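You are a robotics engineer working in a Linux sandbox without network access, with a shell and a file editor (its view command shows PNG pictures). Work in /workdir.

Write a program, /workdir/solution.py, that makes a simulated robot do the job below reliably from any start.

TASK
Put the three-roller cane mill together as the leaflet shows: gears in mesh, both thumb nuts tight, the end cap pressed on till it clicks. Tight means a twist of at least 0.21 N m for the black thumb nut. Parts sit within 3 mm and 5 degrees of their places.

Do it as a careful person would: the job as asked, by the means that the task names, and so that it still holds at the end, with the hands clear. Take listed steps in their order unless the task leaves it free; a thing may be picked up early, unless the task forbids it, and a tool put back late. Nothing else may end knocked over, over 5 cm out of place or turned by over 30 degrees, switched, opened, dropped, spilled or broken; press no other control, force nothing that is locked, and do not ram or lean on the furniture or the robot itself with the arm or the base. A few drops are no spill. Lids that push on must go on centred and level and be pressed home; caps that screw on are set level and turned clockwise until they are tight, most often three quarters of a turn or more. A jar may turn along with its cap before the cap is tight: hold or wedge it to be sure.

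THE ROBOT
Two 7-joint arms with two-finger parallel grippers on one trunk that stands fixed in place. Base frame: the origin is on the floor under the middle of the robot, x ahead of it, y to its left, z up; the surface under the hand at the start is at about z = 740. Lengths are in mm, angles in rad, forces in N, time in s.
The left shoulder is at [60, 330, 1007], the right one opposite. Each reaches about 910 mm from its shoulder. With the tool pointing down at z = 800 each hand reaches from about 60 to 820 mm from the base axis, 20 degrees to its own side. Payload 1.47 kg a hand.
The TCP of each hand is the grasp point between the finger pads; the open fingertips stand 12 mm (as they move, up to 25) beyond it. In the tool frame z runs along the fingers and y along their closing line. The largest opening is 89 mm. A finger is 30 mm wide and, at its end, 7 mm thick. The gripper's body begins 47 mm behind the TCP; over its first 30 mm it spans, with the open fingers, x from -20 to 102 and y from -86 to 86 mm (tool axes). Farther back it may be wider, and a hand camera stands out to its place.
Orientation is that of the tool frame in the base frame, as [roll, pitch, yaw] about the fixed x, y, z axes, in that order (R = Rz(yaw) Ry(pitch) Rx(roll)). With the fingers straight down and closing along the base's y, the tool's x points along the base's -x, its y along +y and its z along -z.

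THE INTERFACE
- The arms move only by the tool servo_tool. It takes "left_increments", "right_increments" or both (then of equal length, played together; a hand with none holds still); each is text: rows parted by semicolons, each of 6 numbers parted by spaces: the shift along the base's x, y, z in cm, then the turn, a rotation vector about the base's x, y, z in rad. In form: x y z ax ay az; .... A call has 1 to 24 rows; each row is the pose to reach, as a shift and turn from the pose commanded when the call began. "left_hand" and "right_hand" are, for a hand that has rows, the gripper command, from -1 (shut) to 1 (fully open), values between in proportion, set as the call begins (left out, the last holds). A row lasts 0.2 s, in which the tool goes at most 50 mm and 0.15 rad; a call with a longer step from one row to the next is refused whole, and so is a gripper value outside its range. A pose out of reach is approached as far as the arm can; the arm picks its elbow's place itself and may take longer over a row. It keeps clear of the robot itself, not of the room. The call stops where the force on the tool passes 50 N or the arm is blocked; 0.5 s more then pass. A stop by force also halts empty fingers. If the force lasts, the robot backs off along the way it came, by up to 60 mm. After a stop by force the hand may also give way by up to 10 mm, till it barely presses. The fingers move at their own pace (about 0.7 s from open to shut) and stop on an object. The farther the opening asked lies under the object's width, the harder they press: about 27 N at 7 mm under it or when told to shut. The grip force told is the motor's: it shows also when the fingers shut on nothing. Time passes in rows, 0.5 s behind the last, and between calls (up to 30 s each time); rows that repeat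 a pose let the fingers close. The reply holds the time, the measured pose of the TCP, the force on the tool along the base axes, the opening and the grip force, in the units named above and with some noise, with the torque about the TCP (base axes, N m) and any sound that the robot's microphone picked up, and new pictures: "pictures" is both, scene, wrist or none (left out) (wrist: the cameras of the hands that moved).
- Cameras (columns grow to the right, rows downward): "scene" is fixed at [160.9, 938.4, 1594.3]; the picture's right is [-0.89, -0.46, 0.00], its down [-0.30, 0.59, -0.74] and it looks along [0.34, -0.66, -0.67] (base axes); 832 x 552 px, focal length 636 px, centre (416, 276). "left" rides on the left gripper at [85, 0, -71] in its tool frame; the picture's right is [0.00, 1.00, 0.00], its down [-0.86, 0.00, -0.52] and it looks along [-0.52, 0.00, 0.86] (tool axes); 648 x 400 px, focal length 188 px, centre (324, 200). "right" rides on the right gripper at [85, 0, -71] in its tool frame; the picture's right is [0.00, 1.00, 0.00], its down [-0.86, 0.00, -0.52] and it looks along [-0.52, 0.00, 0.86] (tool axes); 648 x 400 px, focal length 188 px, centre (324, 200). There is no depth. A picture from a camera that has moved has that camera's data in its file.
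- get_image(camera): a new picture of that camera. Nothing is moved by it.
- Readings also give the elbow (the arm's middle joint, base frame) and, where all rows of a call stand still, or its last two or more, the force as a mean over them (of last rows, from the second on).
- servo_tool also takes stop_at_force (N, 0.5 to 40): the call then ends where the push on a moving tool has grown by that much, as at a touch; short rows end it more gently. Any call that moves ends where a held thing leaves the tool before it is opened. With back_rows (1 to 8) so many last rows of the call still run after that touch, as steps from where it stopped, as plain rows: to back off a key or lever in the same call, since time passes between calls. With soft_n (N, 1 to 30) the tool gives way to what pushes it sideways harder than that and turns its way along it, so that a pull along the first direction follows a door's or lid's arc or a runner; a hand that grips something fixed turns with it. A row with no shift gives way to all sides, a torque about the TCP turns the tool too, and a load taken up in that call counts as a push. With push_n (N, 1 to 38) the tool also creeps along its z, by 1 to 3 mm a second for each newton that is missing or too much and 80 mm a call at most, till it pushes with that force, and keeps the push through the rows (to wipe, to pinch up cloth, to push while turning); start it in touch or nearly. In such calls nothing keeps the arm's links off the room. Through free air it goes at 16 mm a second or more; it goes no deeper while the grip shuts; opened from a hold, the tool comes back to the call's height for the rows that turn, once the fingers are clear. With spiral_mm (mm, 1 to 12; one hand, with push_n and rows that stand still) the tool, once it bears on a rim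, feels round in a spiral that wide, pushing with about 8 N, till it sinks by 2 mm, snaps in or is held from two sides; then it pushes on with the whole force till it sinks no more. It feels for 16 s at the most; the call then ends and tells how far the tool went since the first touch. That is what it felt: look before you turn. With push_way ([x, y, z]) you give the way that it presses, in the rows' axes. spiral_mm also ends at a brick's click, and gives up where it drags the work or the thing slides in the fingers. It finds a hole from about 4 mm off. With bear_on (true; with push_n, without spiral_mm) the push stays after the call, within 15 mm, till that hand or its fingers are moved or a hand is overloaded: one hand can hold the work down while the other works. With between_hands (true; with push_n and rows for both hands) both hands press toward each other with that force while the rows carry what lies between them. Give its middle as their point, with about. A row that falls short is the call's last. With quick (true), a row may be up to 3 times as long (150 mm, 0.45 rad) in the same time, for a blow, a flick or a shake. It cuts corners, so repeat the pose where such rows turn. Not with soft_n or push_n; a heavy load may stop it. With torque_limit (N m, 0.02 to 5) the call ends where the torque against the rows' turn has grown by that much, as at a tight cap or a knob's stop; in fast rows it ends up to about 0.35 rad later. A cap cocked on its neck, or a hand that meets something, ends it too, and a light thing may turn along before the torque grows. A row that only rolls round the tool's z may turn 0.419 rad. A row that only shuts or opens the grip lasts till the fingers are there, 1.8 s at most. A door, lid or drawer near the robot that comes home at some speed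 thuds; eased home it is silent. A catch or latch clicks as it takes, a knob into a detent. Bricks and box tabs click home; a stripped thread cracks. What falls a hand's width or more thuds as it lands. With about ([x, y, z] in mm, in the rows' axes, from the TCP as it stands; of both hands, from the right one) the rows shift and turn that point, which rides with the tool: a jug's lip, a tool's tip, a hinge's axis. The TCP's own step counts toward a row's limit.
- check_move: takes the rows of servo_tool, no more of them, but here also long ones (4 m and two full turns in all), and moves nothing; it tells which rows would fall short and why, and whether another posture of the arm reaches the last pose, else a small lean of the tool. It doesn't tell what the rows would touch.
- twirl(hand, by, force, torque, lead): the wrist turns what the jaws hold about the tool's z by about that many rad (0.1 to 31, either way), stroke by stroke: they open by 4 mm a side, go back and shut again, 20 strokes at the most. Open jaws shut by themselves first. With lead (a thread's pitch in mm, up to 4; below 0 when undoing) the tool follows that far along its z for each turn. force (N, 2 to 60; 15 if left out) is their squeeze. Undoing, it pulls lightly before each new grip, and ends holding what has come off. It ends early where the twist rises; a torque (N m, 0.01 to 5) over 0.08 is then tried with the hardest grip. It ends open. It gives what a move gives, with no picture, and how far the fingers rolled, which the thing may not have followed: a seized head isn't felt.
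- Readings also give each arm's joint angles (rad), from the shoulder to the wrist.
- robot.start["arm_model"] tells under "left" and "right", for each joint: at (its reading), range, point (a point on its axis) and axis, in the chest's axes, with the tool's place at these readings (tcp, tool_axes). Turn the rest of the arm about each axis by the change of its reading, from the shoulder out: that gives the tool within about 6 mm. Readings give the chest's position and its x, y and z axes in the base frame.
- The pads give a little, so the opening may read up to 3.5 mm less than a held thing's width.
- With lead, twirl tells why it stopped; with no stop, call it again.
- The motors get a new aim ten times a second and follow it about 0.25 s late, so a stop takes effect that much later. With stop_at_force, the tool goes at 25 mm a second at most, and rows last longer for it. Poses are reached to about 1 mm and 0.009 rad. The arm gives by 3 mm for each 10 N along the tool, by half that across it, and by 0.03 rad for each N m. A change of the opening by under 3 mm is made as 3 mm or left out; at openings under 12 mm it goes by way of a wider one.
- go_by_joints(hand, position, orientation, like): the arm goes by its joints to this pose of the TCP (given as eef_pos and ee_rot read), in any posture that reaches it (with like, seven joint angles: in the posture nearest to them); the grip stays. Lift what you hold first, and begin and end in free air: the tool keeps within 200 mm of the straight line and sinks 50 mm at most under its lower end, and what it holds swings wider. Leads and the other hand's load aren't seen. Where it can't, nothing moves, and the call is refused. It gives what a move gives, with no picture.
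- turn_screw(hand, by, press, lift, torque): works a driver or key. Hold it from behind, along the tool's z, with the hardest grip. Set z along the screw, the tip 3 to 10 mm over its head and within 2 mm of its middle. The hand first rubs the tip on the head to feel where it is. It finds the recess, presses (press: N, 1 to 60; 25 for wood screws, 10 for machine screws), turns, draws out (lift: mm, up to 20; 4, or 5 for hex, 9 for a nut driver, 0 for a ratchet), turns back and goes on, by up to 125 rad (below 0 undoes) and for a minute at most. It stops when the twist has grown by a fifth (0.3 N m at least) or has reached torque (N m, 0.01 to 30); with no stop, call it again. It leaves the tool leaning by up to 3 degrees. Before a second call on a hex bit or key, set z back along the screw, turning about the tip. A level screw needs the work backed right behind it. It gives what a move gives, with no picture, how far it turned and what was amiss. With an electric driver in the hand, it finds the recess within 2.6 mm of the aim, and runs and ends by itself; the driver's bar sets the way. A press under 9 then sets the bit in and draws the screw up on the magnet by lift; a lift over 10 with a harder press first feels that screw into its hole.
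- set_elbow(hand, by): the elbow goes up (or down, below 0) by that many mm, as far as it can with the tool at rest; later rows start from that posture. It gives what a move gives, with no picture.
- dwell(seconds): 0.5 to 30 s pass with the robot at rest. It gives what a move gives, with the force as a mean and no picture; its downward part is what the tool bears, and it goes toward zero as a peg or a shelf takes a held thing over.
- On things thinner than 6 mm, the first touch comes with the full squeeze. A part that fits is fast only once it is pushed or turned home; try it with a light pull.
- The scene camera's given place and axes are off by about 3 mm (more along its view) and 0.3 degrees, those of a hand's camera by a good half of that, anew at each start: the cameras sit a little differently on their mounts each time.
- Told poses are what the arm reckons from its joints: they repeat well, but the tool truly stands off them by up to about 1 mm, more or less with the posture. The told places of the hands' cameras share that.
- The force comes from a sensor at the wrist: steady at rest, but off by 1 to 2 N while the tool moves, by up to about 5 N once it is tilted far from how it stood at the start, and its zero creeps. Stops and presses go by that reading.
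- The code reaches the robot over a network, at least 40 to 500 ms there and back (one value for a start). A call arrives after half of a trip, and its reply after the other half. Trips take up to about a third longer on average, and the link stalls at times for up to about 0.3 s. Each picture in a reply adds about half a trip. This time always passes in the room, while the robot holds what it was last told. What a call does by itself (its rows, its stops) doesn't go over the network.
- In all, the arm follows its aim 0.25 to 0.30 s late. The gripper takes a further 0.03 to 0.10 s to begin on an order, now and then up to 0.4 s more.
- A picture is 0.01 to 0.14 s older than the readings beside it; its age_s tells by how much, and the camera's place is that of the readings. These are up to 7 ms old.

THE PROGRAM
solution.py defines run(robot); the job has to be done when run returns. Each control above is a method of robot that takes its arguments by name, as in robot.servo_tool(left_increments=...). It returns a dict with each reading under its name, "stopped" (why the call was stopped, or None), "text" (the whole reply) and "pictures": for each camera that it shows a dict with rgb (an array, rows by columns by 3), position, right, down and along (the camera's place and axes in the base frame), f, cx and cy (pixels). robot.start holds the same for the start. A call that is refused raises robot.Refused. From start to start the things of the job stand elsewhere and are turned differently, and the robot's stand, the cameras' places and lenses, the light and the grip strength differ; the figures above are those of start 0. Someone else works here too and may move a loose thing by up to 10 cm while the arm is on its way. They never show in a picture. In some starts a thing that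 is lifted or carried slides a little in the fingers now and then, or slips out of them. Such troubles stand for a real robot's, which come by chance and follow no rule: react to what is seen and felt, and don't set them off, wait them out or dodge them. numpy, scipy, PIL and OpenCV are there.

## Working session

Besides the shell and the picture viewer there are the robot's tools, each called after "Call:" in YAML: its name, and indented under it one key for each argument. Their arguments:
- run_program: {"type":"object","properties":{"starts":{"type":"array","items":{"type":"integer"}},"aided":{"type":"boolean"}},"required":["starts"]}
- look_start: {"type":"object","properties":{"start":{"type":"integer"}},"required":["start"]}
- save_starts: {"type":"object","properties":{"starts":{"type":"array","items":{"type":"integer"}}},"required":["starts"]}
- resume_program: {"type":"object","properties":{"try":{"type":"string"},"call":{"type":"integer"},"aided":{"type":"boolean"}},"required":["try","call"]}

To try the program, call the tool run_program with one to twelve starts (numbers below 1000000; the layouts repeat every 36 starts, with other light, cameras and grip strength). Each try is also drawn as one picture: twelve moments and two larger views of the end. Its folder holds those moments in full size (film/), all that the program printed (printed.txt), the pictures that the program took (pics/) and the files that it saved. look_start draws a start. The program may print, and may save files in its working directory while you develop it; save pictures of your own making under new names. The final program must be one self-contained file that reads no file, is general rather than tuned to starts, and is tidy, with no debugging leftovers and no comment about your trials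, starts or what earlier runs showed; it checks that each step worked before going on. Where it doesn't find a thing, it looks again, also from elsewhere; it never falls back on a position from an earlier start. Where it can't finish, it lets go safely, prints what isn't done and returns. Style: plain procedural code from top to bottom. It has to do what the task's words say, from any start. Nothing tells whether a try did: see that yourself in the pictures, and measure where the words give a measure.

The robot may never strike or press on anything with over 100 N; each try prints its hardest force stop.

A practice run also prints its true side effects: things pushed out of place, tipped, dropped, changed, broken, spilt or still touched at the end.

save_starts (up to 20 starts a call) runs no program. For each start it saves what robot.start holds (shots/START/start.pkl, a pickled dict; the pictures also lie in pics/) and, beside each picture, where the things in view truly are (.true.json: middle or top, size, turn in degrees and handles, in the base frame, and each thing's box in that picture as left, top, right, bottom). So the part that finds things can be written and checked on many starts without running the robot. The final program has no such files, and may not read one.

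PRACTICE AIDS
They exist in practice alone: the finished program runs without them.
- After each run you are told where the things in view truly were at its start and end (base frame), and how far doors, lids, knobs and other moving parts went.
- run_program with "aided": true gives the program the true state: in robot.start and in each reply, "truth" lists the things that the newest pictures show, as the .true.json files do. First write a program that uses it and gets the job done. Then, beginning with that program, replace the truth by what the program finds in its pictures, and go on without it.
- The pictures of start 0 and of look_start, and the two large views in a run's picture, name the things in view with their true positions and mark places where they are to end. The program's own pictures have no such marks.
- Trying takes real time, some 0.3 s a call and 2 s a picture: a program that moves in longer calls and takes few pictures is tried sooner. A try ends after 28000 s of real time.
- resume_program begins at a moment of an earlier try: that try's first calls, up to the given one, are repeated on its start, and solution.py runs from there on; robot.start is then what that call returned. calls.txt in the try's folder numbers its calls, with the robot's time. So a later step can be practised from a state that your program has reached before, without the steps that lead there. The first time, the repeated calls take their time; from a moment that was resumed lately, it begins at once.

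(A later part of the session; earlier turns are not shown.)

Call:
run_program:
  starts: [2,4,6,8,9,10,11,12]
  aided: true

```text
start 2: the program ran to its end; ended at 121 s after 53 calls; force stops 0; side effects: none; picture: runs/015_start2/film.png
truly, at the start (base frame, mm): red mill bed middle [599.0, 206.0, 798.0], turned -92.0 degrees; pale short roller middle [427.0, 458.0, 799.0], turned -106.0 degrees; brass bush middle [708.0, 654.0, 751.0], turned 127.0 degrees; yellow gear middle [723.0, 231.0, 746.0], turned -161.0 degrees; dark long roller middle [571.0, 470.0, 763.0], turned -89.0 degrees; brass bush middle [530.0, 437.0, 751.0], turned 63.0 degrees; yellow gear middle [747.0, 9.0, 746.0], turned 45.0 degrees; pale short roller middle [544.0, 515.0, 799.0], turned 116.0 degrees; brass bush middle [426.0, 380.0, 751.0], turned -92.0 degrees; yellow gear middle [799.0, -216.0, 746.0], turned -159.0 degrees; aluminium pillar middle [499.0, 244.0, 777.0], turned 57.0 degrees; aluminium pillar middle [390.0, 267.0, 777.0], turned -22.0 degrees; red bridge plate middle [403.0, 40.0, 747.0], turned -81.0 degrees; mill crank middle [496.0, 73.0, 767.0], turned 75.0 degrees; black thumb nut middle [694.0, 133.0, 747.0], turned 79.0 degrees; black thumb nut middle [715.0, -91.0, 747.0], turned -104.0 degrees
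truly, at the end (base frame, mm): red mill bed middle [599.0, 206.0, 798.0], turned -92.0 degrees; pale short roller middle [427.0, 458.0, 799.0], turned -106.0 degrees; brass bush middle [708.0, 654.0, 751.0], turned 127.0 degrees; yellow gear middle [723.0, 231.0, 746.0], turned -161.0 degrees; dark long roller middle [571.0, 470.0, 763.0], turned -89.0 degrees; brass bush middle [530.0, 437.0, 751.0], turned 63.0 degrees; yellow gear middle [747.0, 9.0, 746.0], turned 45.0 degrees; pale short roller middle [544.0, 515.0, 799.0], turned 116.0 degrees; brass bush middle [426.0, 380.0, 751.0], turned -92.0 degrees; yellow gear middle [799.0, -216.0, 746.0], turned -159.0 degrees; aluminium pillar middle [499.0, 244.0, 777.0], turned 57.0 degrees; aluminium pillar middle [390.0, 267.0, 777.0], turned -22.0 degrees; red bridge plate middle [403.0, 40.0, 747.0], turned -81.0 degrees; mill crank middle [496.0, 73.0, 767.0], turned 75.0 degrees; black thumb nut middle [694.0, 133.0, 747.0], turned 79.0 degrees; black thumb nut middle [715.0, -91.0, 747.0], turned -104.0 degrees
no dark roller is found that a hand can take
no dark roller is found that a hand can take
no dark roller is found that a hand can take
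no dark roller is found that a hand can take

start 4: the program crashed; ended at 1068 s after 392 calls; force stops 0; side effects: cm cap is still touched; picture: runs/015_start4/film.png
truly, at the start (base frame, mm): red mill bed middle [593.0, 194.0, 798.0], turned -89.0 degrees; pale short roller middle [819.0, 504.0, 799.0], turned 136.0 degrees; brass bush middle [485.0, 232.0, 751.0], turned -23.0 degrees; yellow gear middle [729.0, 203.0, 746.0], turned 11.0 degrees; dark long roller middle [486.0, 387.0, 810.0], turned -137.0 degrees; brass bush middle [485.0, 621.0, 751.0], turned 99.0 degrees; yellow gear middle [710.0, 65.0, 746.0], turned -53.0 degrees; pale short roller middle [520.0, 485.0, 763.0], turned 93.0 degrees; brass bush middle [462.0, 160.0, 751.0], turned 3.0 degrees; yellow gear middle [809.0, -157.0, 746.0], turned 98.0 degrees; aluminium pillar middle [850.0, 414.0, 777.0], turned -112.0 degrees; aluminium pillar middle [622.0, 618.0, 777.0], turned 64.0 degrees; red bridge plate middle [369.0, 315.0, 747.0], turned -89.0 degrees; mill crank middle [416.0, 52.0, 767.0], turned 45.0 degrees; black thumb nut middle [582.0, 7.0, 747.0], turned 69.0 degrees; black thumb nut middle [725.0, -96.0, 747.0], turned -105.0 degrees
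truly, at the end (base frame, mm): red mill bed middle [593.0, 194.0, 798.0], turned -89.0 degrees; pale short roller middle [592.0, 242.0, 816.0], turned 16.0 degrees; yellow gear middle [592.0, 242.0, 863.0], turned 16.0 degrees; dark long roller middle [592.0, 194.0, 827.0], turned -180.0 degrees; brass bush middle [592.0, 242.0, 846.0], turned 51.0 degrees; pale short roller middle [593.0, 146.0, 816.0], turned -164.0 degrees; yellow gear middle [591.0, 193.0, 863.0], turned -179.0 degrees; aluminium pillar middle [591.0, 312.0, 797.0], turned 35.0 degrees; red bridge plate middle [593.0, 195.0, 841.0], turned -89.0 degrees; mill crank middle [591.0, 134.0, 897.0], turned -90.0 degrees; black thumb nut middle [591.0, 312.0, 855.0], turned 161.0 degrees; green end cap middle [398.0, 123.0, 859.0], turned 76.0 degrees; wooden roller holder middle [622.0, 465.0, 749.0], turned -91.0 degrees
no pillar is found that a hand can take
no pillar is found that a hand can take
the cap is not where it was
the right arm fell short
Traceback (most recent call last):
  File "solution.py", line 1479, in assemble
    do_step(kind, x)
    ~~~~~~~^^^^^^^^^
  File "solution.py", line 1449, in do_step
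    hand = fetch(kind, x)
  File "solution.py", line 1438, in fetch
    set_down(hand)
    ~~~~~~~~^^^^^^
  File "solution.py", line 1284, in set_down
    travel(hand, shifted(spot @ inv(held['grip']), UP * 40))
    ~~~~~~^^^^^^^^^^^^^^^^^^^^^^^^^^^^^^^^^^^^^^^^^^^^^^^^^^
  File "solution.py", line 859, in travel
    raise RuntimeError('the %s arm fell short' % hand)
RuntimeError: the right arm fell short

During handling of the above exception, another exception occurred:

Traceback (most recent call last):
  File "solution.py", line 1500, in run
    assemble()
    ~~~~~~~~^^
  File "solution.py", line 1484, in assemble
    recover()
    ~~~~~~~^^
  File "solution.py", line 1468, in recover
    set_down(hand)
    ~~~~~~~~^^^^^^
  File "solution.py", line 1284, in set_down
    travel(hand, shifted(spot @ inv(held['grip']), UP * 40))
    ~~~~~~^^^^^^^^^^^^^^^^^^^^^^^^^^^^^^^^^^^^^^^^^^^^^^^^^^
  File "solution.py", line 859, in travel
    raise RuntimeError('the %s arm fell short' % hand)
RuntimeError: the right arm fell short

start 6: the program ran to its end; ended at 1203 s after 410 calls; force stops 0; side effects: none; picture: runs/015_start6/film.png
truly, at the start (base frame, mm): red mill bed middle [540.0, 250.0, 798.0], turned -90.0 degrees; pale short roller middle [486.0, 627.0, 799.0], turned 29.0 degrees; brass bush middle [429.0, 398.0, 751.0], turned 77.0 degrees; yellow gear middle [697.0, 91.0, 746.0], turned -12.0 degrees; dark long roller middle [717.0, 510.0, 810.0], turned -160.0 degrees; brass bush middle [636.0, 318.0, 751.0], turned 115.0 degrees; yellow gear middle [512.0, -201.0, 746.0], turned -81.0 degrees; pale short roller middle [507.0, 562.0, 763.0], turned -89.0 degrees; brass bush middle [673.0, 415.0, 751.0], turned 88.0 degrees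; yellow gear middle [698.0, -181.0, 746.0], turned -110.0 degrees; aluminium pillar middle [506.0, 440.0, 777.0], turned 84.0 degrees; aluminium pillar middle [416.0, 497.0, 777.0], turned 17.0 degrees; red bridge plate middle [396.0, 220.0, 747.0], turned -65.0 degrees; mill crank middle [418.0, -53.0, 771.0], turned -101.0 degrees; black thumb nut middle [683.0, -57.0, 747.0], turned 59.0 degrees; black thumb nut middle [486.0, -44.0, 747.0], turned -109.0 degrees
truly, at the end (base frame, mm): red mill bed middle [540.0, 250.0, 798.0], turned -90.0 degrees; pale short roller middle [540.0, 299.0, 816.0], turned 15.0 degrees; yellow gear middle [540.0, 299.0, 863.0], turned 105.0 degrees; dark long roller middle [539.0, 250.0, 827.0], turned -180.0 degrees; brass bush middle [540.0, 202.0, 846.0], turned 45.0 degrees; yellow gear middle [540.0, 202.0, 863.0], turned -75.0 degrees; pale short roller middle [540.0, 202.0, 815.0], turned 15.0 degrees; yellow gear middle [539.0, 250.0, 863.0], turned -89.0 degrees; aluminium pillar middle [540.0, 132.0, 797.0], turned 52.0 degrees; aluminium pillar middle [540.0, 368.0, 797.0], turned 47.0 degrees; red bridge plate middle [540.0, 251.0, 841.0], turned -90.0 degrees; mill crank middle [539.0, 191.0, 898.0], turned -90.0 degrees; black thumb nut middle [540.0, 132.0, 855.0], turned 132.0 degrees; black thumb nut middle [540.0, 368.0, 855.0], turned -48.0 degrees; green end cap middle [539.0, 250.0, 897.0], turned -40.0 degrees; wooden roller holder middle [610.0, 550.0, 749.0], turned -90.0 degrees
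the left arm was stopped on its way
the left arm was stopped on its way

start 8: the program ran to its end; ended at 731 s after 254 calls; force stops 0; side effects: none; picture: runs/015_start8/film.png
truly, at the start (base frame, mm): red mill bed middle [537.0, 124.0, 798.0], turned -86.0 degrees; pale short roller middle [439.0, 458.0, 799.0], turned 59.0 degrees; brass bush middle [359.0, 450.0, 751.0], turned -73.0 degrees; yellow gear middle [532.0, -118.0, 746.0], turned 111.0 degrees; dark long roller middle [689.0, 366.0, 810.0], turned -77.0 degrees; brass bush middle [513.0, 634.0, 751.0], turned -8.0 degrees; yellow gear middle [511.0, -221.0, 746.0], turned -70.0 degrees; pale short roller middle [445.0, 547.0, 799.0], turned 50.0 degrees; brass bush middle [520.0, 390.0, 751.0], turned -112.0 degrees; yellow gear middle [616.0, -238.0, 746.0], turned -62.0 degrees; aluminium pillar middle [411.0, 387.0, 777.0], turned 146.0 degrees; aluminium pillar middle [719.0, 457.0, 777.0], turned -71.0 degrees; red bridge plate middle [409.0, 122.0, 747.0], turned -87.0 degrees; mill crank middle [329.0, -13.0, 767.0], turned -71.0 degrees; black thumb nut middle [694.0, 87.0, 747.0], turned -150.0 degrees; black thumb nut middle [719.0, -50.0, 747.0], turned 33.0 degrees
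truly, at the end (base frame, mm): red mill bed middle [537.0, 124.0, 798.0], turned -85.0 degrees; pale short roller middle [540.0, 76.0, 815.0], turned 10.0 degrees; brass bush middle [540.0, 76.0, 846.0], turned -98.0 degrees; yellow gear middle [532.0, -118.0, 746.0], turned 111.0 degrees; dark long roller middle [536.0, 123.0, 826.0], turned -103.0 degrees; brass bush middle [536.0, 123.0, 846.0], turned -63.0 degrees; yellow gear middle [511.0, -221.0, 746.0], turned -70.0 degrees; pale short roller middle [533.0, 171.0, 815.0], turned -6.0 degrees; brass bush middle [532.0, 171.0, 846.0], turned -139.0 degrees; yellow gear middle [616.0, -238.0, 746.0], turned -62.0 degrees; aluminium pillar middle [527.0, 241.0, 797.0], turned 121.0 degrees; aluminium pillar middle [546.0, 5.0, 797.0], turned -114.0 degrees; red bridge plate middle [536.0, 124.0, 841.0], turned -85.0 degrees; mill crank middle [329.0, -13.0, 767.0], turned -71.0 degrees; black thumb nut middle [527.0, 241.0, 855.0], turned -94.0 degrees; black thumb nut middle [374.0, 641.0, 756.0], turned 96.0 degrees
the bush is not where it was
the right arm was stopped on its way
no nut is found that a hand can take
no nut is found that a hand can take
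no nut is found that a hand can take

start 9: the program ran to its end; ended at 298 s after 135 calls; force stops 0; side effects: none; picture: runs/015_start9/film.png
truly, at the start (base frame, mm): red mill bed middle [583.0, 158.0, 798.0], turned -94.0 degrees; pale short roller middle [537.0, 536.0, 799.0], turned 169.0 degrees; brass bush middle [703.0, 255.0, 751.0], turned 74.0 degrees; yellow gear middle [493.0, -49.0, 746.0], turned -17.0 degrees; dark long roller middle [592.0, 440.0, 766.0], turned -71.0 degrees; brass bush middle [540.0, 425.0, 751.0], turned 6.0 degrees; yellow gear middle [398.0, -80.0, 746.0], turned -152.0 degrees; pale short roller middle [408.0, 437.0, 799.0], turned -21.0 degrees; brass bush middle [496.0, 661.0, 751.0], turned 91.0 degrees; yellow gear middle [723.0, -95.0, 746.0], turned 81.0 degrees; aluminium pillar middle [724.0, 325.0, 777.0], turned -151.0 degrees; aluminium pillar middle [483.0, 361.0, 777.0], turned 86.0 degrees; red bridge plate middle [466.0, 197.0, 747.0], turned -87.0 degrees; mill crank middle [724.0, 122.0, 767.0], turned 63.0 degrees; black thumb nut middle [819.0, -130.0, 747.0], turned 155.0 degrees; black thumb nut middle [446.0, 22.0, 747.0], turned 5.0 degrees
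truly, at the end (base frame, mm): red mill bed middle [583.0, 158.0, 798.0], turned -94.0 degrees; pale short roller middle [586.0, 206.0, 815.0], turned 120.0 degrees; brass bush middle [703.0, 255.0, 751.0], turned 74.0 degrees; yellow gear middle [493.0, -49.0, 746.0], turned -17.0 degrees; dark long roller middle [583.0, 158.0, 826.0], turned -140.0 degrees; brass bush middle [524.0, 419.0, 754.0], turned -21.0 degrees; yellow gear middle [398.0, -80.0, 746.0], turned -152.0 degrees; pale short roller middle [340.0, 413.0, 763.0], turned -69.0 degrees; brass bush middle [496.0, 661.0, 751.0], turned 91.0 degrees; yellow gear middle [723.0, -95.0, 746.0], turned 81.0 degrees; aluminium pillar middle [724.0, 325.0, 777.0], turned -151.0 degrees; aluminium pillar middle [483.0, 361.0, 777.0], turned 86.0 degrees; red bridge plate middle [466.0, 197.0, 747.0], turned -87.0 degrees; mill crank middle [724.0, 122.0, 767.0], turned 63.0 degrees; black thumb nut middle [819.0, -130.0, 747.0], turned 155.0 degrees; black thumb nut middle [446.0, 22.0, 747.0], turned 5.0 degrees
the left arm was stopped on its way
the left arm was stopped on its way
the right arm fell short
the right arm fell short
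the right arm fell short

start 10: the program ran to its end; ended at 121 s after 52 calls; force stops 0; side effects: none; picture: runs/015_start10/film.png
truly, at the start (base frame, mm): red mill bed middle [640.0, 256.0, 798.0], turned -107.0 degrees; pale short roller middle [566.0, 711.0, 799.0], turned 136.0 degrees; brass bush middle [661.0, 719.0, 751.0], turned 17.0 degrees; yellow gear middle [658.0, -201.0, 746.0], turned 123.0 degrees; dark long roller middle [769.0, 556.0, 763.0], turned -85.0 degrees; brass bush middle [373.0, 622.0, 751.0], turned -65.0 degrees; yellow gear middle [584.0, -60.0, 746.0], turned -162.0 degrees; pale short roller middle [535.0, 567.0, 763.0], turned -89.0 degrees; brass bush middle [529.0, 625.0, 751.0], turned 16.0 degrees; yellow gear middle [673.0, -89.0, 746.0], turned 31.0 degrees; aluminium pillar middle [403.0, 556.0, 777.0], turned -49.0 degrees; aluminium pillar middle [490.0, 719.0, 777.0], turned 56.0 degrees; red bridge plate middle [436.0, 345.0, 747.0], turned 55.0 degrees; mill crank middle [432.0, -57.0, 771.0], turned -89.0 degrees; black thumb nut middle [367.0, -4.0, 747.0], turned 104.0 degrees; black thumb nut middle [640.0, 61.0, 747.0], turned -110.0 degrees
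truly, at the end (base frame, mm): red mill bed middle [640.0, 256.0, 798.0], turned -107.0 degrees; pale short roller middle [566.0, 711.0, 799.0], turned 136.0 degrees; brass bush middle [661.0, 719.0, 751.0], turned 17.0 degrees; yellow gear middle [658.0, -201.0, 746.0], turned 123.0 degrees; dark long roller middle [769.0, 556.0, 763.0], turned -85.0 degrees; brass bush middle [373.0, 622.0, 751.0], turned -65.0 degrees; yellow gear middle [584.0, -60.0, 746.0], turned -162.0 degrees; pale short roller middle [535.0, 567.0, 763.0], turned -89.0 degrees; brass bush middle [529.0, 625.0, 751.0], turned 16.0 degrees; yellow gear middle [673.0, -89.0, 746.0], turned 31.0 degrees; aluminium pillar middle [403.0, 556.0, 777.0], turned -49.0 degrees; aluminium pillar middle [490.0, 719.0, 777.0], turned 56.0 degrees; red bridge plate middle [436.0, 345.0, 747.0], turned 55.0 degrees; mill crank middle [432.0, -57.0, 771.0], turned -89.0 degrees; black thumb nut middle [367.0, -4.0, 747.0], turned 104.0 degrees; black thumb nut middle [640.0, 61.0, 747.0], turned -110.0 degrees
no dark roller is found that a hand can take
no dark roller is found that a hand can take
no dark roller is found that a hand can take
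no dark roller is found that a hand can take

start 11: the program ran to its end; ended at 404 s after 196 calls; force stops 0; side effects: none; picture: runs/015_start11/film.png
truly, at the start (base frame, mm): red mill bed middle [507.0, 126.0, 798.0], turned -90.0 degrees; pale short roller middle [494.0, 547.0, 799.0], turned -177.0 degrees; brass bush middle [757.0, 337.0, 751.0], turned 132.0 degrees; yellow gear middle [635.0, -43.0, 746.0], turned -157.0 degrees; dark long roller middle [469.0, 476.0, 810.0], turned 142.0 degrees; brass bush middle [748.0, 468.0, 751.0], turned 94.0 degrees; yellow gear middle [538.0, -201.0, 746.0], turned -66.0 degrees; pale short roller middle [645.0, 633.0, 763.0], turned 177.0 degrees; brass bush middle [729.0, 403.0, 751.0], turned 29.0 degrees; yellow gear middle [366.0, -70.0, 746.0], turned 120.0 degrees; aluminium pillar middle [548.0, 357.0, 777.0], turned 129.0 degrees; aluminium pillar middle [712.0, 266.0, 777.0], turned 11.0 degrees; red bridge plate middle [415.0, 150.0, 747.0], turned -90.0 degrees; mill crank middle [344.0, 76.0, 767.0], turned -85.0 degrees; black thumb nut middle [626.0, 267.0, 747.0], turned -124.0 degrees; black thumb nut middle [818.0, -228.0, 747.0], turned 78.0 degrees
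truly, at the end (base frame, mm): red mill bed middle [507.0, 126.0, 798.0], turned -90.0 degrees; pale short roller middle [507.0, 174.0, 815.0], turned 139.0 degrees; brass bush middle [757.0, 337.0, 751.0], turned 132.0 degrees; yellow gear middle [635.0, -43.0, 746.0], turned -157.0 degrees; dark long roller middle [507.0, 126.0, 826.0], turned 97.0 degrees; brass bush middle [748.0, 468.0, 751.0], turned 94.0 degrees; yellow gear middle [538.0, -201.0, 746.0], turned -66.0 degrees; pale short roller middle [507.0, 78.0, 815.0], turned -91.0 degrees; brass bush middle [729.0, 403.0, 751.0], turned 29.0 degrees; yellow gear middle [366.0, -70.0, 746.0], turned 120.0 degrees; aluminium pillar middle [507.0, 244.0, 797.0], turned 102.0 degrees; aluminium pillar middle [507.0, 8.0, 797.0], turned -43.0 degrees; red bridge plate middle [415.0, 150.0, 747.0], turned -90.0 degrees; mill crank middle [344.0, 76.0, 767.0], turned -85.0 degrees; black thumb nut middle [626.0, 267.0, 747.0], turned -124.0 degrees; black thumb nut middle [818.0, -228.0, 747.0], turned 78.0 degrees
the pale roller slipped out of the fingers
the left arm was stopped on its way
no plate is found that a hand can take
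no plate is found that a hand can take
no plate is found that a hand can take
no plate is found that a hand can take

start 12: the program ran to its end; ended at 1219 s after 399 calls; force stops 0; side effects: none; picture: runs/015_start12/film.png
truly, at the start (base frame, mm): red mill bed middle [618.0, 141.0, 798.0], turned -89.0 degrees; pale short roller middle [691.0, 630.0, 799.0], turned 44.0 degrees; brass bush middle [641.0, 332.0, 751.0], turned 8.0 degrees; yellow gear middle [749.0, 234.0, 746.0], turned 31.0 degrees; dark long roller middle [849.0, 501.0, 810.0], turned 147.0 degrees; brass bush middle [477.0, 379.0, 751.0], turned 165.0 degrees; yellow gear middle [510.0, -85.0, 746.0], turned 118.0 degrees; pale short roller middle [803.0, 408.0, 799.0], turned 140.0 degrees; brass bush middle [475.0, 317.0, 751.0], turned -31.0 degrees; yellow gear middle [646.0, -116.0, 746.0], turned 14.0 degrees; aluminium pillar middle [559.0, 497.0, 777.0], turned -1.0 degrees; aluminium pillar middle [474.0, 508.0, 777.0], turned 32.0 degrees; red bridge plate middle [489.0, 142.0, 747.0], turned -76.0 degrees; mill crank middle [743.0, -7.0, 767.0], turned 73.0 degrees; black thumb nut middle [812.0, 83.0, 747.0], turned -175.0 degrees; black thumb nut middle [674.0, -46.0, 747.0], turned -176.0 degrees
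truly, at the end (base frame, mm): red mill bed middle [618.0, 141.0, 798.0], turned -89.0 degrees; pale short roller middle [617.0, 188.0, 816.0], turned -73.0 degrees; yellow gear middle [617.0, 188.0, 863.0], turned -73.0 degrees; dark long roller middle [618.0, 140.0, 827.0], turned 93.0 degrees; yellow gear middle [620.0, 91.0, 863.0], turned 107.0 degrees; pale short roller middle [620.0, 92.0, 816.0], turned 17.0 degrees; yellow gear middle [619.0, 139.0, 863.0], turned -87.0 degrees; aluminium pillar middle [616.0, 259.0, 797.0], turned -45.0 degrees; aluminium pillar middle [620.0, 23.0, 797.0], turned 3.0 degrees; red bridge plate middle [618.0, 140.0, 841.0], turned -89.0 degrees; mill crank middle [622.0, 79.0, 896.0], turned -87.0 degrees; black thumb nut middle [620.0, 23.0, 855.0], turned 170.0 degrees; black thumb nut middle [616.0, 259.0, 855.0], turned -147.0 degrees; green end cap middle [618.0, 138.0, 897.0], turned 150.0 degrees
```

```bash
cd /workdir; for s in 4 6 8 9 11; do echo == $s; ./lg 015_start$s '.' 260 | grep -v 'resurvey\|find \|mill ' | grep -B2 'TROUBLE.*\(stopped\|short\|slipped\)' | cut -c1-250; done
```

```text
== 4
1061.6 #389 R 3 <599.3 -199.5 779.9|-179.9 0.1 -59.9> err [-0.8,0.0,0.0] F [0.0,-0.3,0.2] op 22.00 18.10  
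1065.3 #390 R 15 <396.8 123.0 820.2|-179.7 0.1 -46.2> err [17.2,-14.34,12.82] F [0.1,-0.4,0.4] op 21.50 17.60  
1065.3 #390 TROUBLE the right arm fell short
== 6
  83.2 #36 L 3 <485.7 628.6 856.1|180.0 -0.3 -29.9> err [0.3,-0.1,-0.2] F [0.0,0.0,-2.6] op 15.60 23.60  
  85.0 #37 L 14 <485.7 629.3 976.0|-179.9 -0.3 -29.9> err [-34.67,247.28,0.81] F [-0.3,-0.1,0.4] op 6.90 0.00 stopped in row 4 (left hand): the held thing left the tool; the commanded pose is now the measured one 
  85.0 #37 TROUBLE the left arm was stopped on its way
--
1055.9 #337 L 3 <399.1 165.0 775.4|-179.8 0.1 -59.7> err [0.1,0.4,0.0] F [-0.7,1.0,-0.8] op 54.90 25.50  
1059.0 #338 L 14 <431.9 187.1 938.9|-179.9 0.1 -66.8> err [-122.07,-149.29,14.0] F [-0.8,1.0,0.1] op 45.60 0.10 stopped in row 7 (left hand): the held thing left the tool; the commanded pose is now the measured one heard: thud
1059.0 #338 TROUBLE the left arm was stopped on its way
== 8
 627.5 #213 R 3 <720.1 -51.7 780.5|179.9 -14.0 14.8> err [-0.5,-0.3,-0.6] F [-0.4,0.1,-0.4] op 30.90 27.50  
 632.4 #214 R 21 <355.9 139.3 908.1|179.9 -14.6 60.1> err [0.48,0.49,98.28] F [-0.8,0.8,0.1] op 23.10 0.00 stopped in row 18 (right hand): the held thing left the tool; the commanded pose is now the measured one heard: thud
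 632.4 #214 TROUBLE the right arm was stopped on its way
== 9
  79.8 #33 L 3 <559.4 431.2 855.2|179.8 -0.3 -15.0> err [-0.4,1.0,0.3] F [0.1,0.0,-3.0] op 16.00 21.10  
  81.5 #34 L 14 <558.8 430.5 989.3|179.8 -0.4 -14.9> err [32.74,205.68,74.39] F [-0.4,0.1,0.2] op 6.70 0.10 stopped in row 4 (left hand): the held thing left the tool; the commanded pose is now the measured one 
  81.5 #34 TROUBLE the left arm was stopped on its way
--
 167.1 #83 L 3 <407.8 438.3 854.6|-179.8 0.0 -44.9> err [0.4,-0.5,-0.4] F [0.1,-0.1,-2.6] op 16.00 21.50  
 168.7 #84 L 12 <422.4 427.8 941.2|179.9 0.2 -47.3> err [-140.72,231.31,-63.23] F [0.4,-0.1,0.3] op 6.70 0.00 stopped in row 4 (left hand): the held thing left the tool; the commanded pose is now the measured one 
 168.7 #84 TROUBLE the left arm was stopped on its way
--
 197.1 #96 L 7 <350.2 529.4 1066.8|-180.0 -0.1 34.7> err [0.1,-0.6,-0.2] F [0.3,-0.1,0.2] op 6.70 0.10  
 209.0 #98 R 41 <346.1 398.3 856.4|178.7 -42.9 22.0> err [18.77,-10.75,25.87] F [0.6,0.7,-1.0] op 60.00 0.00  
 209.0 #98 TROUBLE the right arm fell short
--
 251.6 #119 L 9 <349.8 529.8 1067.1|179.9 -0.2 34.5> err [-0.3,-0.2,0.1] F [0.2,-0.3,0.1] op 6.70 0.10  
 261.0 #121 R 41 <362.5 392.9 874.5|179.1 -43.9 20.7> err [31.11,-17.44,29.28] F [0.8,0.9,-0.9] op 60.00 0.00  
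 261.0 #121 TROUBLE the right arm fell short
--
 285.2 #132 L 7 <350.0 529.8 1066.9|179.8 -0.2 34.6> err [-0.1,-0.2,-0.1] F [0.1,0.2,0.2] op 6.70 0.00  
 294.8 #134 R 41 <368.8 385.8 863.7|178.8 -42.6 19.4> err [40.96,-24.13,33.88] F [0.6,0.5,-1.2] op 60.00 0.10  
 294.8 #134 TROUBLE the right arm fell short
== 11
 110.6 #52 L 3 <643.9 626.5 782.8|179.9 22.1 87.2> err [-0.3,0.0,0.1] F [-0.4,-0.1,-3.1] op 45.20 23.20  
 118.2 #54 L 29 <639.3 162.3 837.6|179.4 -66.0 75.4> err [0.86,0.51,2.52] F [-0.5,1.0,4.6] op 37.20 1.80  
 118.2 #55 TROUBLE the pale roller slipped out of the fingers
--
 256.1 #124 L 3 <710.8 265.9 827.5|180.0 0.0 -75.0> err [0.4,0.6,0.0] F [-0.1,-0.1,-1.2] op 24.10 23.60  
 258.6 #125 L 10 <580.0 121.0 955.8|-179.6 -0.1 -97.4> err [53.06,30.48,-18.88] F [-0.1,-0.2,-0.4] op 14.80 0.00 stopped in row 8 (left hand): the held thing left the tool; the commanded pose is now the measured one heard: thud
 258.6 #125 TROUBLE the left arm was stopped on its way
```

```bash
cd /workdir; ls; wc -l src/*; cat build.sh; cat src/00_head.py src/05_dev.py src/10_geom.py src/15_shapes.py
```

```text
build.sh
dev.py
gfit.py
lg
lib0.py
lib1.py
mont.py
pics
resume.py
runs
shots
solution.py
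src
start0
sub.py
t.py
tfind.py
v
vt.py
   18 src/00_head.py
   37 src/05_dev.py
  157 src/10_geom.py
   92 src/15_shapes.py
  144 src/20_vision.py
   61 src/30_hand.py
  191 src/40_find.py
  192 src/50_move.py
  154 src/60_plan.py
  152 src/70_look.py
  302 src/80_job.py
 1500 total
#!/bin/bash
# build.sh          -> dev solution.py ; build.sh final -> solution.py without dev lines
cd /workdir
if [ "$1" = final ]; then cat $(ls src/*.py | grep -v dev) | grep -v '#DEV$' > solution.py
else cat src/*.py $2 > solution.py; fi
python -c "import ast;ast.parse(open('solution.py').read())" && wc -l solution.py
"""Puts the three-roller cane mill together as its leaflet shows.

The parts are found by fitting their shapes to the wrist cameras' pictures. Each is then picked up,
measured in the fingers, set into its seat by feel and looked at again. Lengths are in mm.
"""
import cv2
import numpy as np
from numpy.linalg import inv, norm
from scipy.spatial.transform import Rotation

HANDS = ('left', 'right')
TABLE = 740.0
FULL_OPENING = 88.8
UP = np.array([0.0, 0.0, 1.0])

NOW = {}      # the robot and its latest reading
ARMS = {}     # per hand: its model, its camera's mount and what it holds
THINGS = []   # what is known to be on the table: kind, pose, and for a fitted part its seat on the bed


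import time as _time
_LOG = []
def _fmt(a):
    if isinstance(a, np.ndarray):
        if a.shape == (4, 4):
            return '<%.1f %.1f %.1f|%.1f %.1f %.1f>' % (*a[:3, 3], *np.degrees(Rotation.from_matrix(a[:3, :3]).as_euler('xyz')))
        return str(np.round(a, 2).tolist())
    if isinstance(a, (float, np.floating)): return '%.2f' % a
    return str(a).replace('np.float64', '').replace('np.float32', '')
def note(*a):
    line = '%6.1f #%d ' % (NOW.get('reading', {}).get('clock', 0), NOW.get('calls', 0)) + ' '.join(_fmt(x) for x in a)
    if 'robot' in NOW:
        with open('log.txt', 'a') as f: f.write(line + '\n')
    _LOG.append(line)

import pickle as _pickle, re as _re
def extra_text():
    t = NOW['reading']['text']
    return ' | '.join(l for l in t.split('\n') if l and not _re.match(r'(clock|left|right|chest|stopped)', l))[:400]
def dev_view(view, hand):
    with open('views.pkl', 'ab') as f:
        _pickle.dump(dict(name=view['name'], hand=hand, opening=gap(hand), held=ARMS[hand]['held'], things=THINGS,
                          mount=ARMS[hand]['mount'], error=ARMS[hand]['mount error']), f)
def dev_draw(tag, view, items, zoom=3, pad=25):
    P = np.vstack([project(view, outline(s, p, view)[0]) for s, p in items] + [np.zeros((0, 2))])
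    if not len(P): return
    lo = np.maximum(P.min(0) - pad, 0).astype(int); hi = np.minimum(P.max(0) + pad, view['size']).astype(int)
    im = (255 * (np.clip(view['image'][lo[1]:hi[1], lo[0]:hi[0]], 0, 255) / 255) ** .75).astype(np.uint8)
    z = min(zoom, 740 / im.shape[1], 500 / im.shape[0]); im = cv2.resize(im, None, fx=z, fy=z, interpolation=cv2.INTER_CUBIC)
    for p in P:
        q = np.maximum(np.round((p - lo + .5) * z - .5).astype(int), 0); im[q[1]:q[1] + 1 + (z > 2.5), q[0]:q[0] + 1 + (z > 2.5)] = (0, 255, 255)
    cv2.putText(im, view['name'][:3] + ' ' + tag, (2, 12), 0, .45, (255, 255, 255))
    cv2.imwrite('fit_%s_%s.jpg' % (view['name'], tag.replace(' ', '_')), im[..., ::-1], [1, 92])
def dev_state():
    with open('state_%03d.pkl' % NOW['calls'], 'wb') as f: _pickle.dump((THINGS, ARMS, NOW['calls'], NOW['reading'] | {'pictures': {}}, {k: v for k, v in NOW.items() if k not in ('robot', 'reading', 'calls', 'upto')}), f)


# ---------------------------------------------------------------- frames

def rot(vector):
    return cv2.Rodrigues(np.array(vector, float))[0]


def rot_vector(matrix):
    return Rotation.from_matrix(matrix).as_rotvec()


def frame(place=(0, 0, 0), turn=(0, 0, 0)):
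    """A 4x4 pose from a place and a rotation vector or matrix."""
    pose = np.eye(4)
    pose[:3, :3] = turn if np.ndim(turn) == 2 else rot(turn)
    pose[:3, 3] = place
    return pose


def upright(x, y, z, yaw=0.0):
    return frame((x, y, z), (0, 0, yaw))


def apply(pose, points):
    return np.asarray(points, float) @ pose[:3, :3].T + pose[:3, 3]


def shifted(pose, by):
    return frame(pose[:3, 3] + by, pose[:3, :3])


def turned(pose, vector, about):
    """The pose turned by a rotation vector about a point."""
    return frame(about) @ frame(turn=vector) @ frame(-np.asarray(about, float)) @ pose


def yaw_of(pose):
    return np.arctan2(pose[1, 0], pose[0, 0])


def lean_of(pose):
    return np.arccos(np.clip(pose[2, 2], -1, 1))


def wrap(angle, period=2 * np.pi):
    return (angle + period / 2) % period - period / 2


def heading(angle):
    return np.array([np.cos(angle), np.sin(angle), 0.0])


# ---------------------------------------------------------------- solids

def cylinder(radius, z0, z1, stuff=None, x=0.0, edged=True):
    return dict(round=True, stuff=stuff, edged=edged, mid=np.array([x, 0, (z0 + z1) / 2]),
                half=np.array([radius, radius, (z1 - z0) / 2]))


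def box(x0, x1, y0, y1, z0, z1, stuff=None, edged=True):
    low, high = np.array([x0, y0, z0], float), np.array([x1, y1, z1], float)
    return dict(round=False, stuff=stuff, edged=edged, mid=(low + high) / 2, half=np.abs(high - low) / 2)


def ring(radius, z, x=0.0, y=0.0):
    a = np.linspace(0, 2 * np.pi, 37)
    return np.c_[x + radius * np.cos(a), y + radius * np.sin(a), np.full(37, z)]


def oblong(half_x, half_y, z, x=0.0, y=0.0):
    corners = np.array([[1, 1], [-1, 1], [-1, -1], [1, -1], [1, 1]]) * [half_x, half_y]
    return np.c_[corners + [x, y], np.full(5, z)]


def solid_lines(solid, eye):
    """The lines along which a solid shows edges to an eye."""
    (x, y, z), (a, b, c) = solid['mid'], solid['half']
    if solid['round']:
        lines = [ring(a, z - c, x, y), ring(a, z + c, x, y)]
        spread = np.arccos(min(1.0, a / max(np.hypot(eye[0] - x, eye[1] - y), 1e-6)))
        toward = np.arctan2(eye[1] - y, eye[0] - x)
        feet = [[x, y, z - c] + a * heading(toward + s * spread) for s in (-1, 1) if spread]
    else:
        lines = [oblong(a, b, z - c, x, y), oblong(a, b, z + c, x, y)]
        feet = lines[0][:4]
    return lines + [np.array([foot, foot + [0, 0, 2 * c]]) for foot in feet]


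def along_lines(lines, spacing):
    """Evenly spread points on polylines, and the lines' directions there."""
    points, ways = [], []
    for line in lines:
        steps = np.diff(line, axis=0)
        lengths = norm(steps, axis=1)
        ends = np.cumsum(lengths)
        count = max(1, int(round(ends[-1] / spacing)))
        at = (np.arange(count) + 0.5) * ends[-1] / count
        k = np.searchsorted(ends, at)
        ways.append(steps[k] / lengths[k, None])
        points.append(line[k + 1] - ways[-1] * (ends[k] - at)[:, None])
    return np.vstack(points), np.vstack(ways)


def entry(solid, eye, rays, grow=0.0):
    """The t at which each line eye + t * ray enters the solid; inf where it misses."""
    start, half = eye - solid['mid'], solid['half'] + grow
    with np.errstate(all='ignore'):
        a, b = (-half - start) / rays, (half - start) / rays
        near, far = np.maximum.reduce(list(np.minimum(a, b).T)), np.minimum.reduce(list(np.maximum(a, b).T))
        if solid['round']:
            aa, bb = (rays[:, :2] ** 2).sum(1), rays[:, :2] @ start[:2]
            root = np.sqrt(bb * bb - aa * (start[:2] @ start[:2] - half[0] ** 2))
            near, far = np.maximum(near, (-bb - root) / aa), np.minimum(far, (root - bb) / aa)
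        return np.where((near < far) & (far > 0), near, np.inf)


def hidden(points, eye, bodies, grow):
    """Which points are hidden from the eye by bodies, each given as (shape, pose)."""
    result, rays = np.zeros(len(points), bool), points - eye
    squares = (rays * rays).sum(1)
    for shape, pose in bodies:
        middle = apply(pose, shape['middle']) - eye
        part = np.clip(rays @ middle / squares, 0, 1)
        near = np.flatnonzero(part * (part * squares - 2 * rays @ middle) + middle @ middle < (shape['radius'] + 3) ** 2)
        if len(near):
            start, turned_rays = (eye - pose[:3, 3]) @ pose[:3, :3], rays[near] @ pose[:3, :3]
            for solid in shape['solids']:
                result[near] |= entry(solid, start, turned_rays, grow) < 1
    return result


def distance(solids, pose, points):
    """Signed distance from each point to the nearest of the solids."""
    local = apply(inv(pose), points)
    best = np.full(local.shape[:-1], np.inf)
    for solid in solids:
        d = np.abs(local - solid['mid'])
        if solid['round']:
            d = np.stack([np.hypot(d[..., 0], d[..., 1]), d[..., 2]], -1) - solid['half'][1:]
        else:
            d = d - solid['half']
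        best = np.minimum(best, norm(np.maximum(d, 0), axis=-1) + np.minimum(d.max(-1), 0))
    return best


def cloud(solids, spacing):
    """Points all over the solids' surfaces."""
    points = []
    for solid in solids:
        half = solid['half']
        grid = np.stack(np.meshgrid(*[np.linspace(-h, h, int(2 * h / spacing) + 2) for h in half]), -1).reshape(-1, 3)
        grid = grid[(np.abs(grid) > half - 1e-6).any(1)]
        if solid['round']:
            grid[:, :2] *= (np.abs(grid[:, :2]).max(1) / (norm(grid[:, :2], axis=1) + 1e-9))[:, None]
        points.append(grid + solid['mid'])
    return np.vstack(points)


# ---------------------------------------------------------------- the parts

def make_shape(solids, lines=(), bulk=(), rests=(), **facts):
    """A part on its foot: solids and edge lines as they are seen, and further bulk to keep clear of.

    It is looked for by the colour of its first solid, standing or in one of its other rests.
    period is the turn about z after which the part is the same again (0 if it is round).
    """
    points = cloud(list(solids) + list(bulk), 3.0)
    low, high = points.min(0), points.max(0)
    marks = [(s['stuff'], cloud([dict(s, half=s['half'] * 0.8)], s['half'].max() / 3)) for s in solids if s['stuff']]
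    return dict(dict(period=0.0, hole=0.0), solids=solids, lines=list(lines), cloud=points, marks=marks, top=high[2],
                middle=(low + high) / 2, radius=norm(high - low) / 2, rests=[np.eye(4), *rests], **facts)


def lying(radius):
    return frame((0, 0, radius), (0, np.pi / 2, 0))


def roller_shape(stuff, square_top, *pin):
    return make_shape([cylinder(22.4, 14.5, 76, stuff), cylinder(8, 0, 14.5), cylinder(8, 76, 102),
                       cylinder(6.3, 102, square_top, 'steel', edged=False), *pin], rests=[lying(22.6)])


def square_shape(top, *pin):
    """The square end of a roller's shaft."""
    return make_shape([box(-5.6, 5.6, -5.6, 5.6, 102, top - 1.3), *pin], [oblong(4.6, 4.6, top)], period=np.pi / 2)


def gear_shape():
    flank = np.array([[18.9, 5.1, 12], [19.6, 1.7, 12], [24, 1.3, 12], [26.2, 0.4, 12]])
    tooth = np.vstack([flank * [1, -1, 1], flank[::-1]])
    teeth = np.vstack([tooth[1:] @ rot(UP * k * np.pi / 6).T for k in range(12)])
    return make_shape([cylinder(19.5, 0, 12, 'yellow', edged=False), cylinder(26, 0, 11.5, edged=False)],
                      [teeth, oblong(6.9, 6.9, 12)], [cylinder(27.3, 0, 12)], period=np.pi / 2)


def leaflet_shape():
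    """The leaflet leans on its prop, and is known by the red view from above in its corner."""
    sheet = make_shape([box(21, 70, -194, -57, -1, 0, 'red'), box(0, 300, -210.5, 210.5, -1, 0, 'steel')], period=2 * np.pi)
    return dict(sheet, rests=[frame((0, 0, 3), (0, -np.pi / 3, 0))])


SHAFTS, STUDS = (0, -48, 48), (-118, 118)
SHAPES = {
    'bed': make_shape([box(-140, 140, -50, 50, 0, 12, 'red')]
                      + [cylinder(15, 12, 26, 'yellow', x, edged=False) for x in SHAFTS]
                      + [cylinder(4, 18, 116, x=x) for x in STUDS],
                      [ring(15, 26, x) for x in SHAFTS], [box(-86, 86, -43, 43, 12, 24)], period=np.pi),
    'plate': make_shape([box(-135, 135, -20, 20, 0, 14, 'red')],
                        [ring(12.2, 14, x) for x in SHAFTS] + [ring(4.6, 14, x) for x in STUDS], period=np.pi),
    'leaflet': leaflet_shape(),
    'rack': make_shape([box(-110, 110, -30, 30, 0, 18, 'wood')], [ring(8.3, 18, x) for x in (-80, 0, 80)], period=np.pi),
    'dark roller': roller_shape('dark', 131, cylinder(3.7, 131, 140, edged=False)),
    'pale roller': roller_shape('wood', 119),
    'block': make_shape([box(-22, 22, -20, 20, 0, 10, 'wood')], period=np.pi),
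    'crank': make_shape([box(12, 112, -7.8, 7.8, 10.5, 17.5, 'black'), cylinder(14.9, 0, 17.9, 'black'),
                         cylinder(9, 18, 61.7, 'wood', 118, edged=False), cylinder(12, 32, 52, x=118, edged=False)],
                        [oblong(6.6, 6.6, 17.9), ring(9.05, 61.7, 118)], [box(112, 128, -8, 8, 10, 18)],
                        rests=[frame((0, 0, 1.3), (0, 0.087, 0))], period=2 * np.pi),
    'gear': gear_shape(),
    'bush': make_shape([cylinder(15.1, 13, 22, 'yellow'), cylinder(15.9, 13, 21), cylinder(11, 0, 13)], [ring(8.15, 22)]),
    'nut': make_shape([cylinder(15.7, 4, 15, 'black'), cylinder(11, 0, 4, edged=False)], [ring(4.15, 15)]),
    'cap': make_shape([cylinder(10.85, 0, 13.6, 'green')], bulk=[cylinder(7, 13, 16)]),
    'pillar': make_shape([cylinder(11.3, 72, 74, 'steel', edged=False), cylinder(11.9, 0.5, 73.2)],
                         [ring(11.3, 74), ring(5.8, 74)], hole=0.4),
}
SQUARES = {'dark roller': square_shape(131, cylinder(3.8, 131, 140)), 'pale roller': square_shape(119)}
LEAST_LIKENESS = {'bed': 0.45, 'plate': 0.55, 'leaflet': 0.35, 'rack': 0.45, 'dark roller': 0.35, 'pale roller': 0.35,
                  'block': 0.3, 'crank': 0.38, 'gear': 0.26, 'bush': 0.5, 'nut': 0.57, 'cap': 0.5, 'pillar': 0.38}
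COUNTS = {'pale roller': 2, 'gear': 3, 'bush': 3, 'nut': 2, 'pillar': 2}

# Mean and spread of each stuff's lightness, redness and yellowness, as logs against the table top's.
COLOURS = {
    'table': ((-0.05, 0.0, 0.0), (0.3, 0.035, 0.04)),
    'red': ((-0.8, 0.62, -0.03), (0.5, 0.2, 0.12)),
    'yellow': ((-0.5, 0.17, 0.8), (0.55, 0.08, 0.27)),
    'wood': ((-0.15, 0.17, 0.22), (0.3, 0.07, 0.08)),
    'dark': ((-0.95, 0.13, 0.1), (0.3, 0.06, 0.1)),
    'black': ((-1.15, -0.06, -0.14), (0.35, 0.06, 0.08)),
    'steel': ((-0.15, -0.04, -0.13), (0.35, 0.04, 0.06)),
    'green': ((-0.6, -0.6, 0.25), (0.5, 0.25, 0.2)),
}

# The leaflet's steps: each part's kind, and where along the bed it goes.
STEPS = [('dark roller', 0), ('pale roller', -48), ('pale roller', 48), *(('pillar', x) for x in STUDS), ('plate', 0),
         *(('bush', x) for x in SHAFTS), *(('nut', x) for x in STUDS), ('gear', -48), ('gear', 48), ('gear', 0),
         ('crank', 0), ('cap', 0)]
SEAT_HEIGHTS = {'dark roller': 16, 'pale roller': 16, 'pillar': 20, 'plate': 94, 'bush': 95, 'nut': 108,
                'gear': 117, 'crank': 129, 'cap': 148}
```

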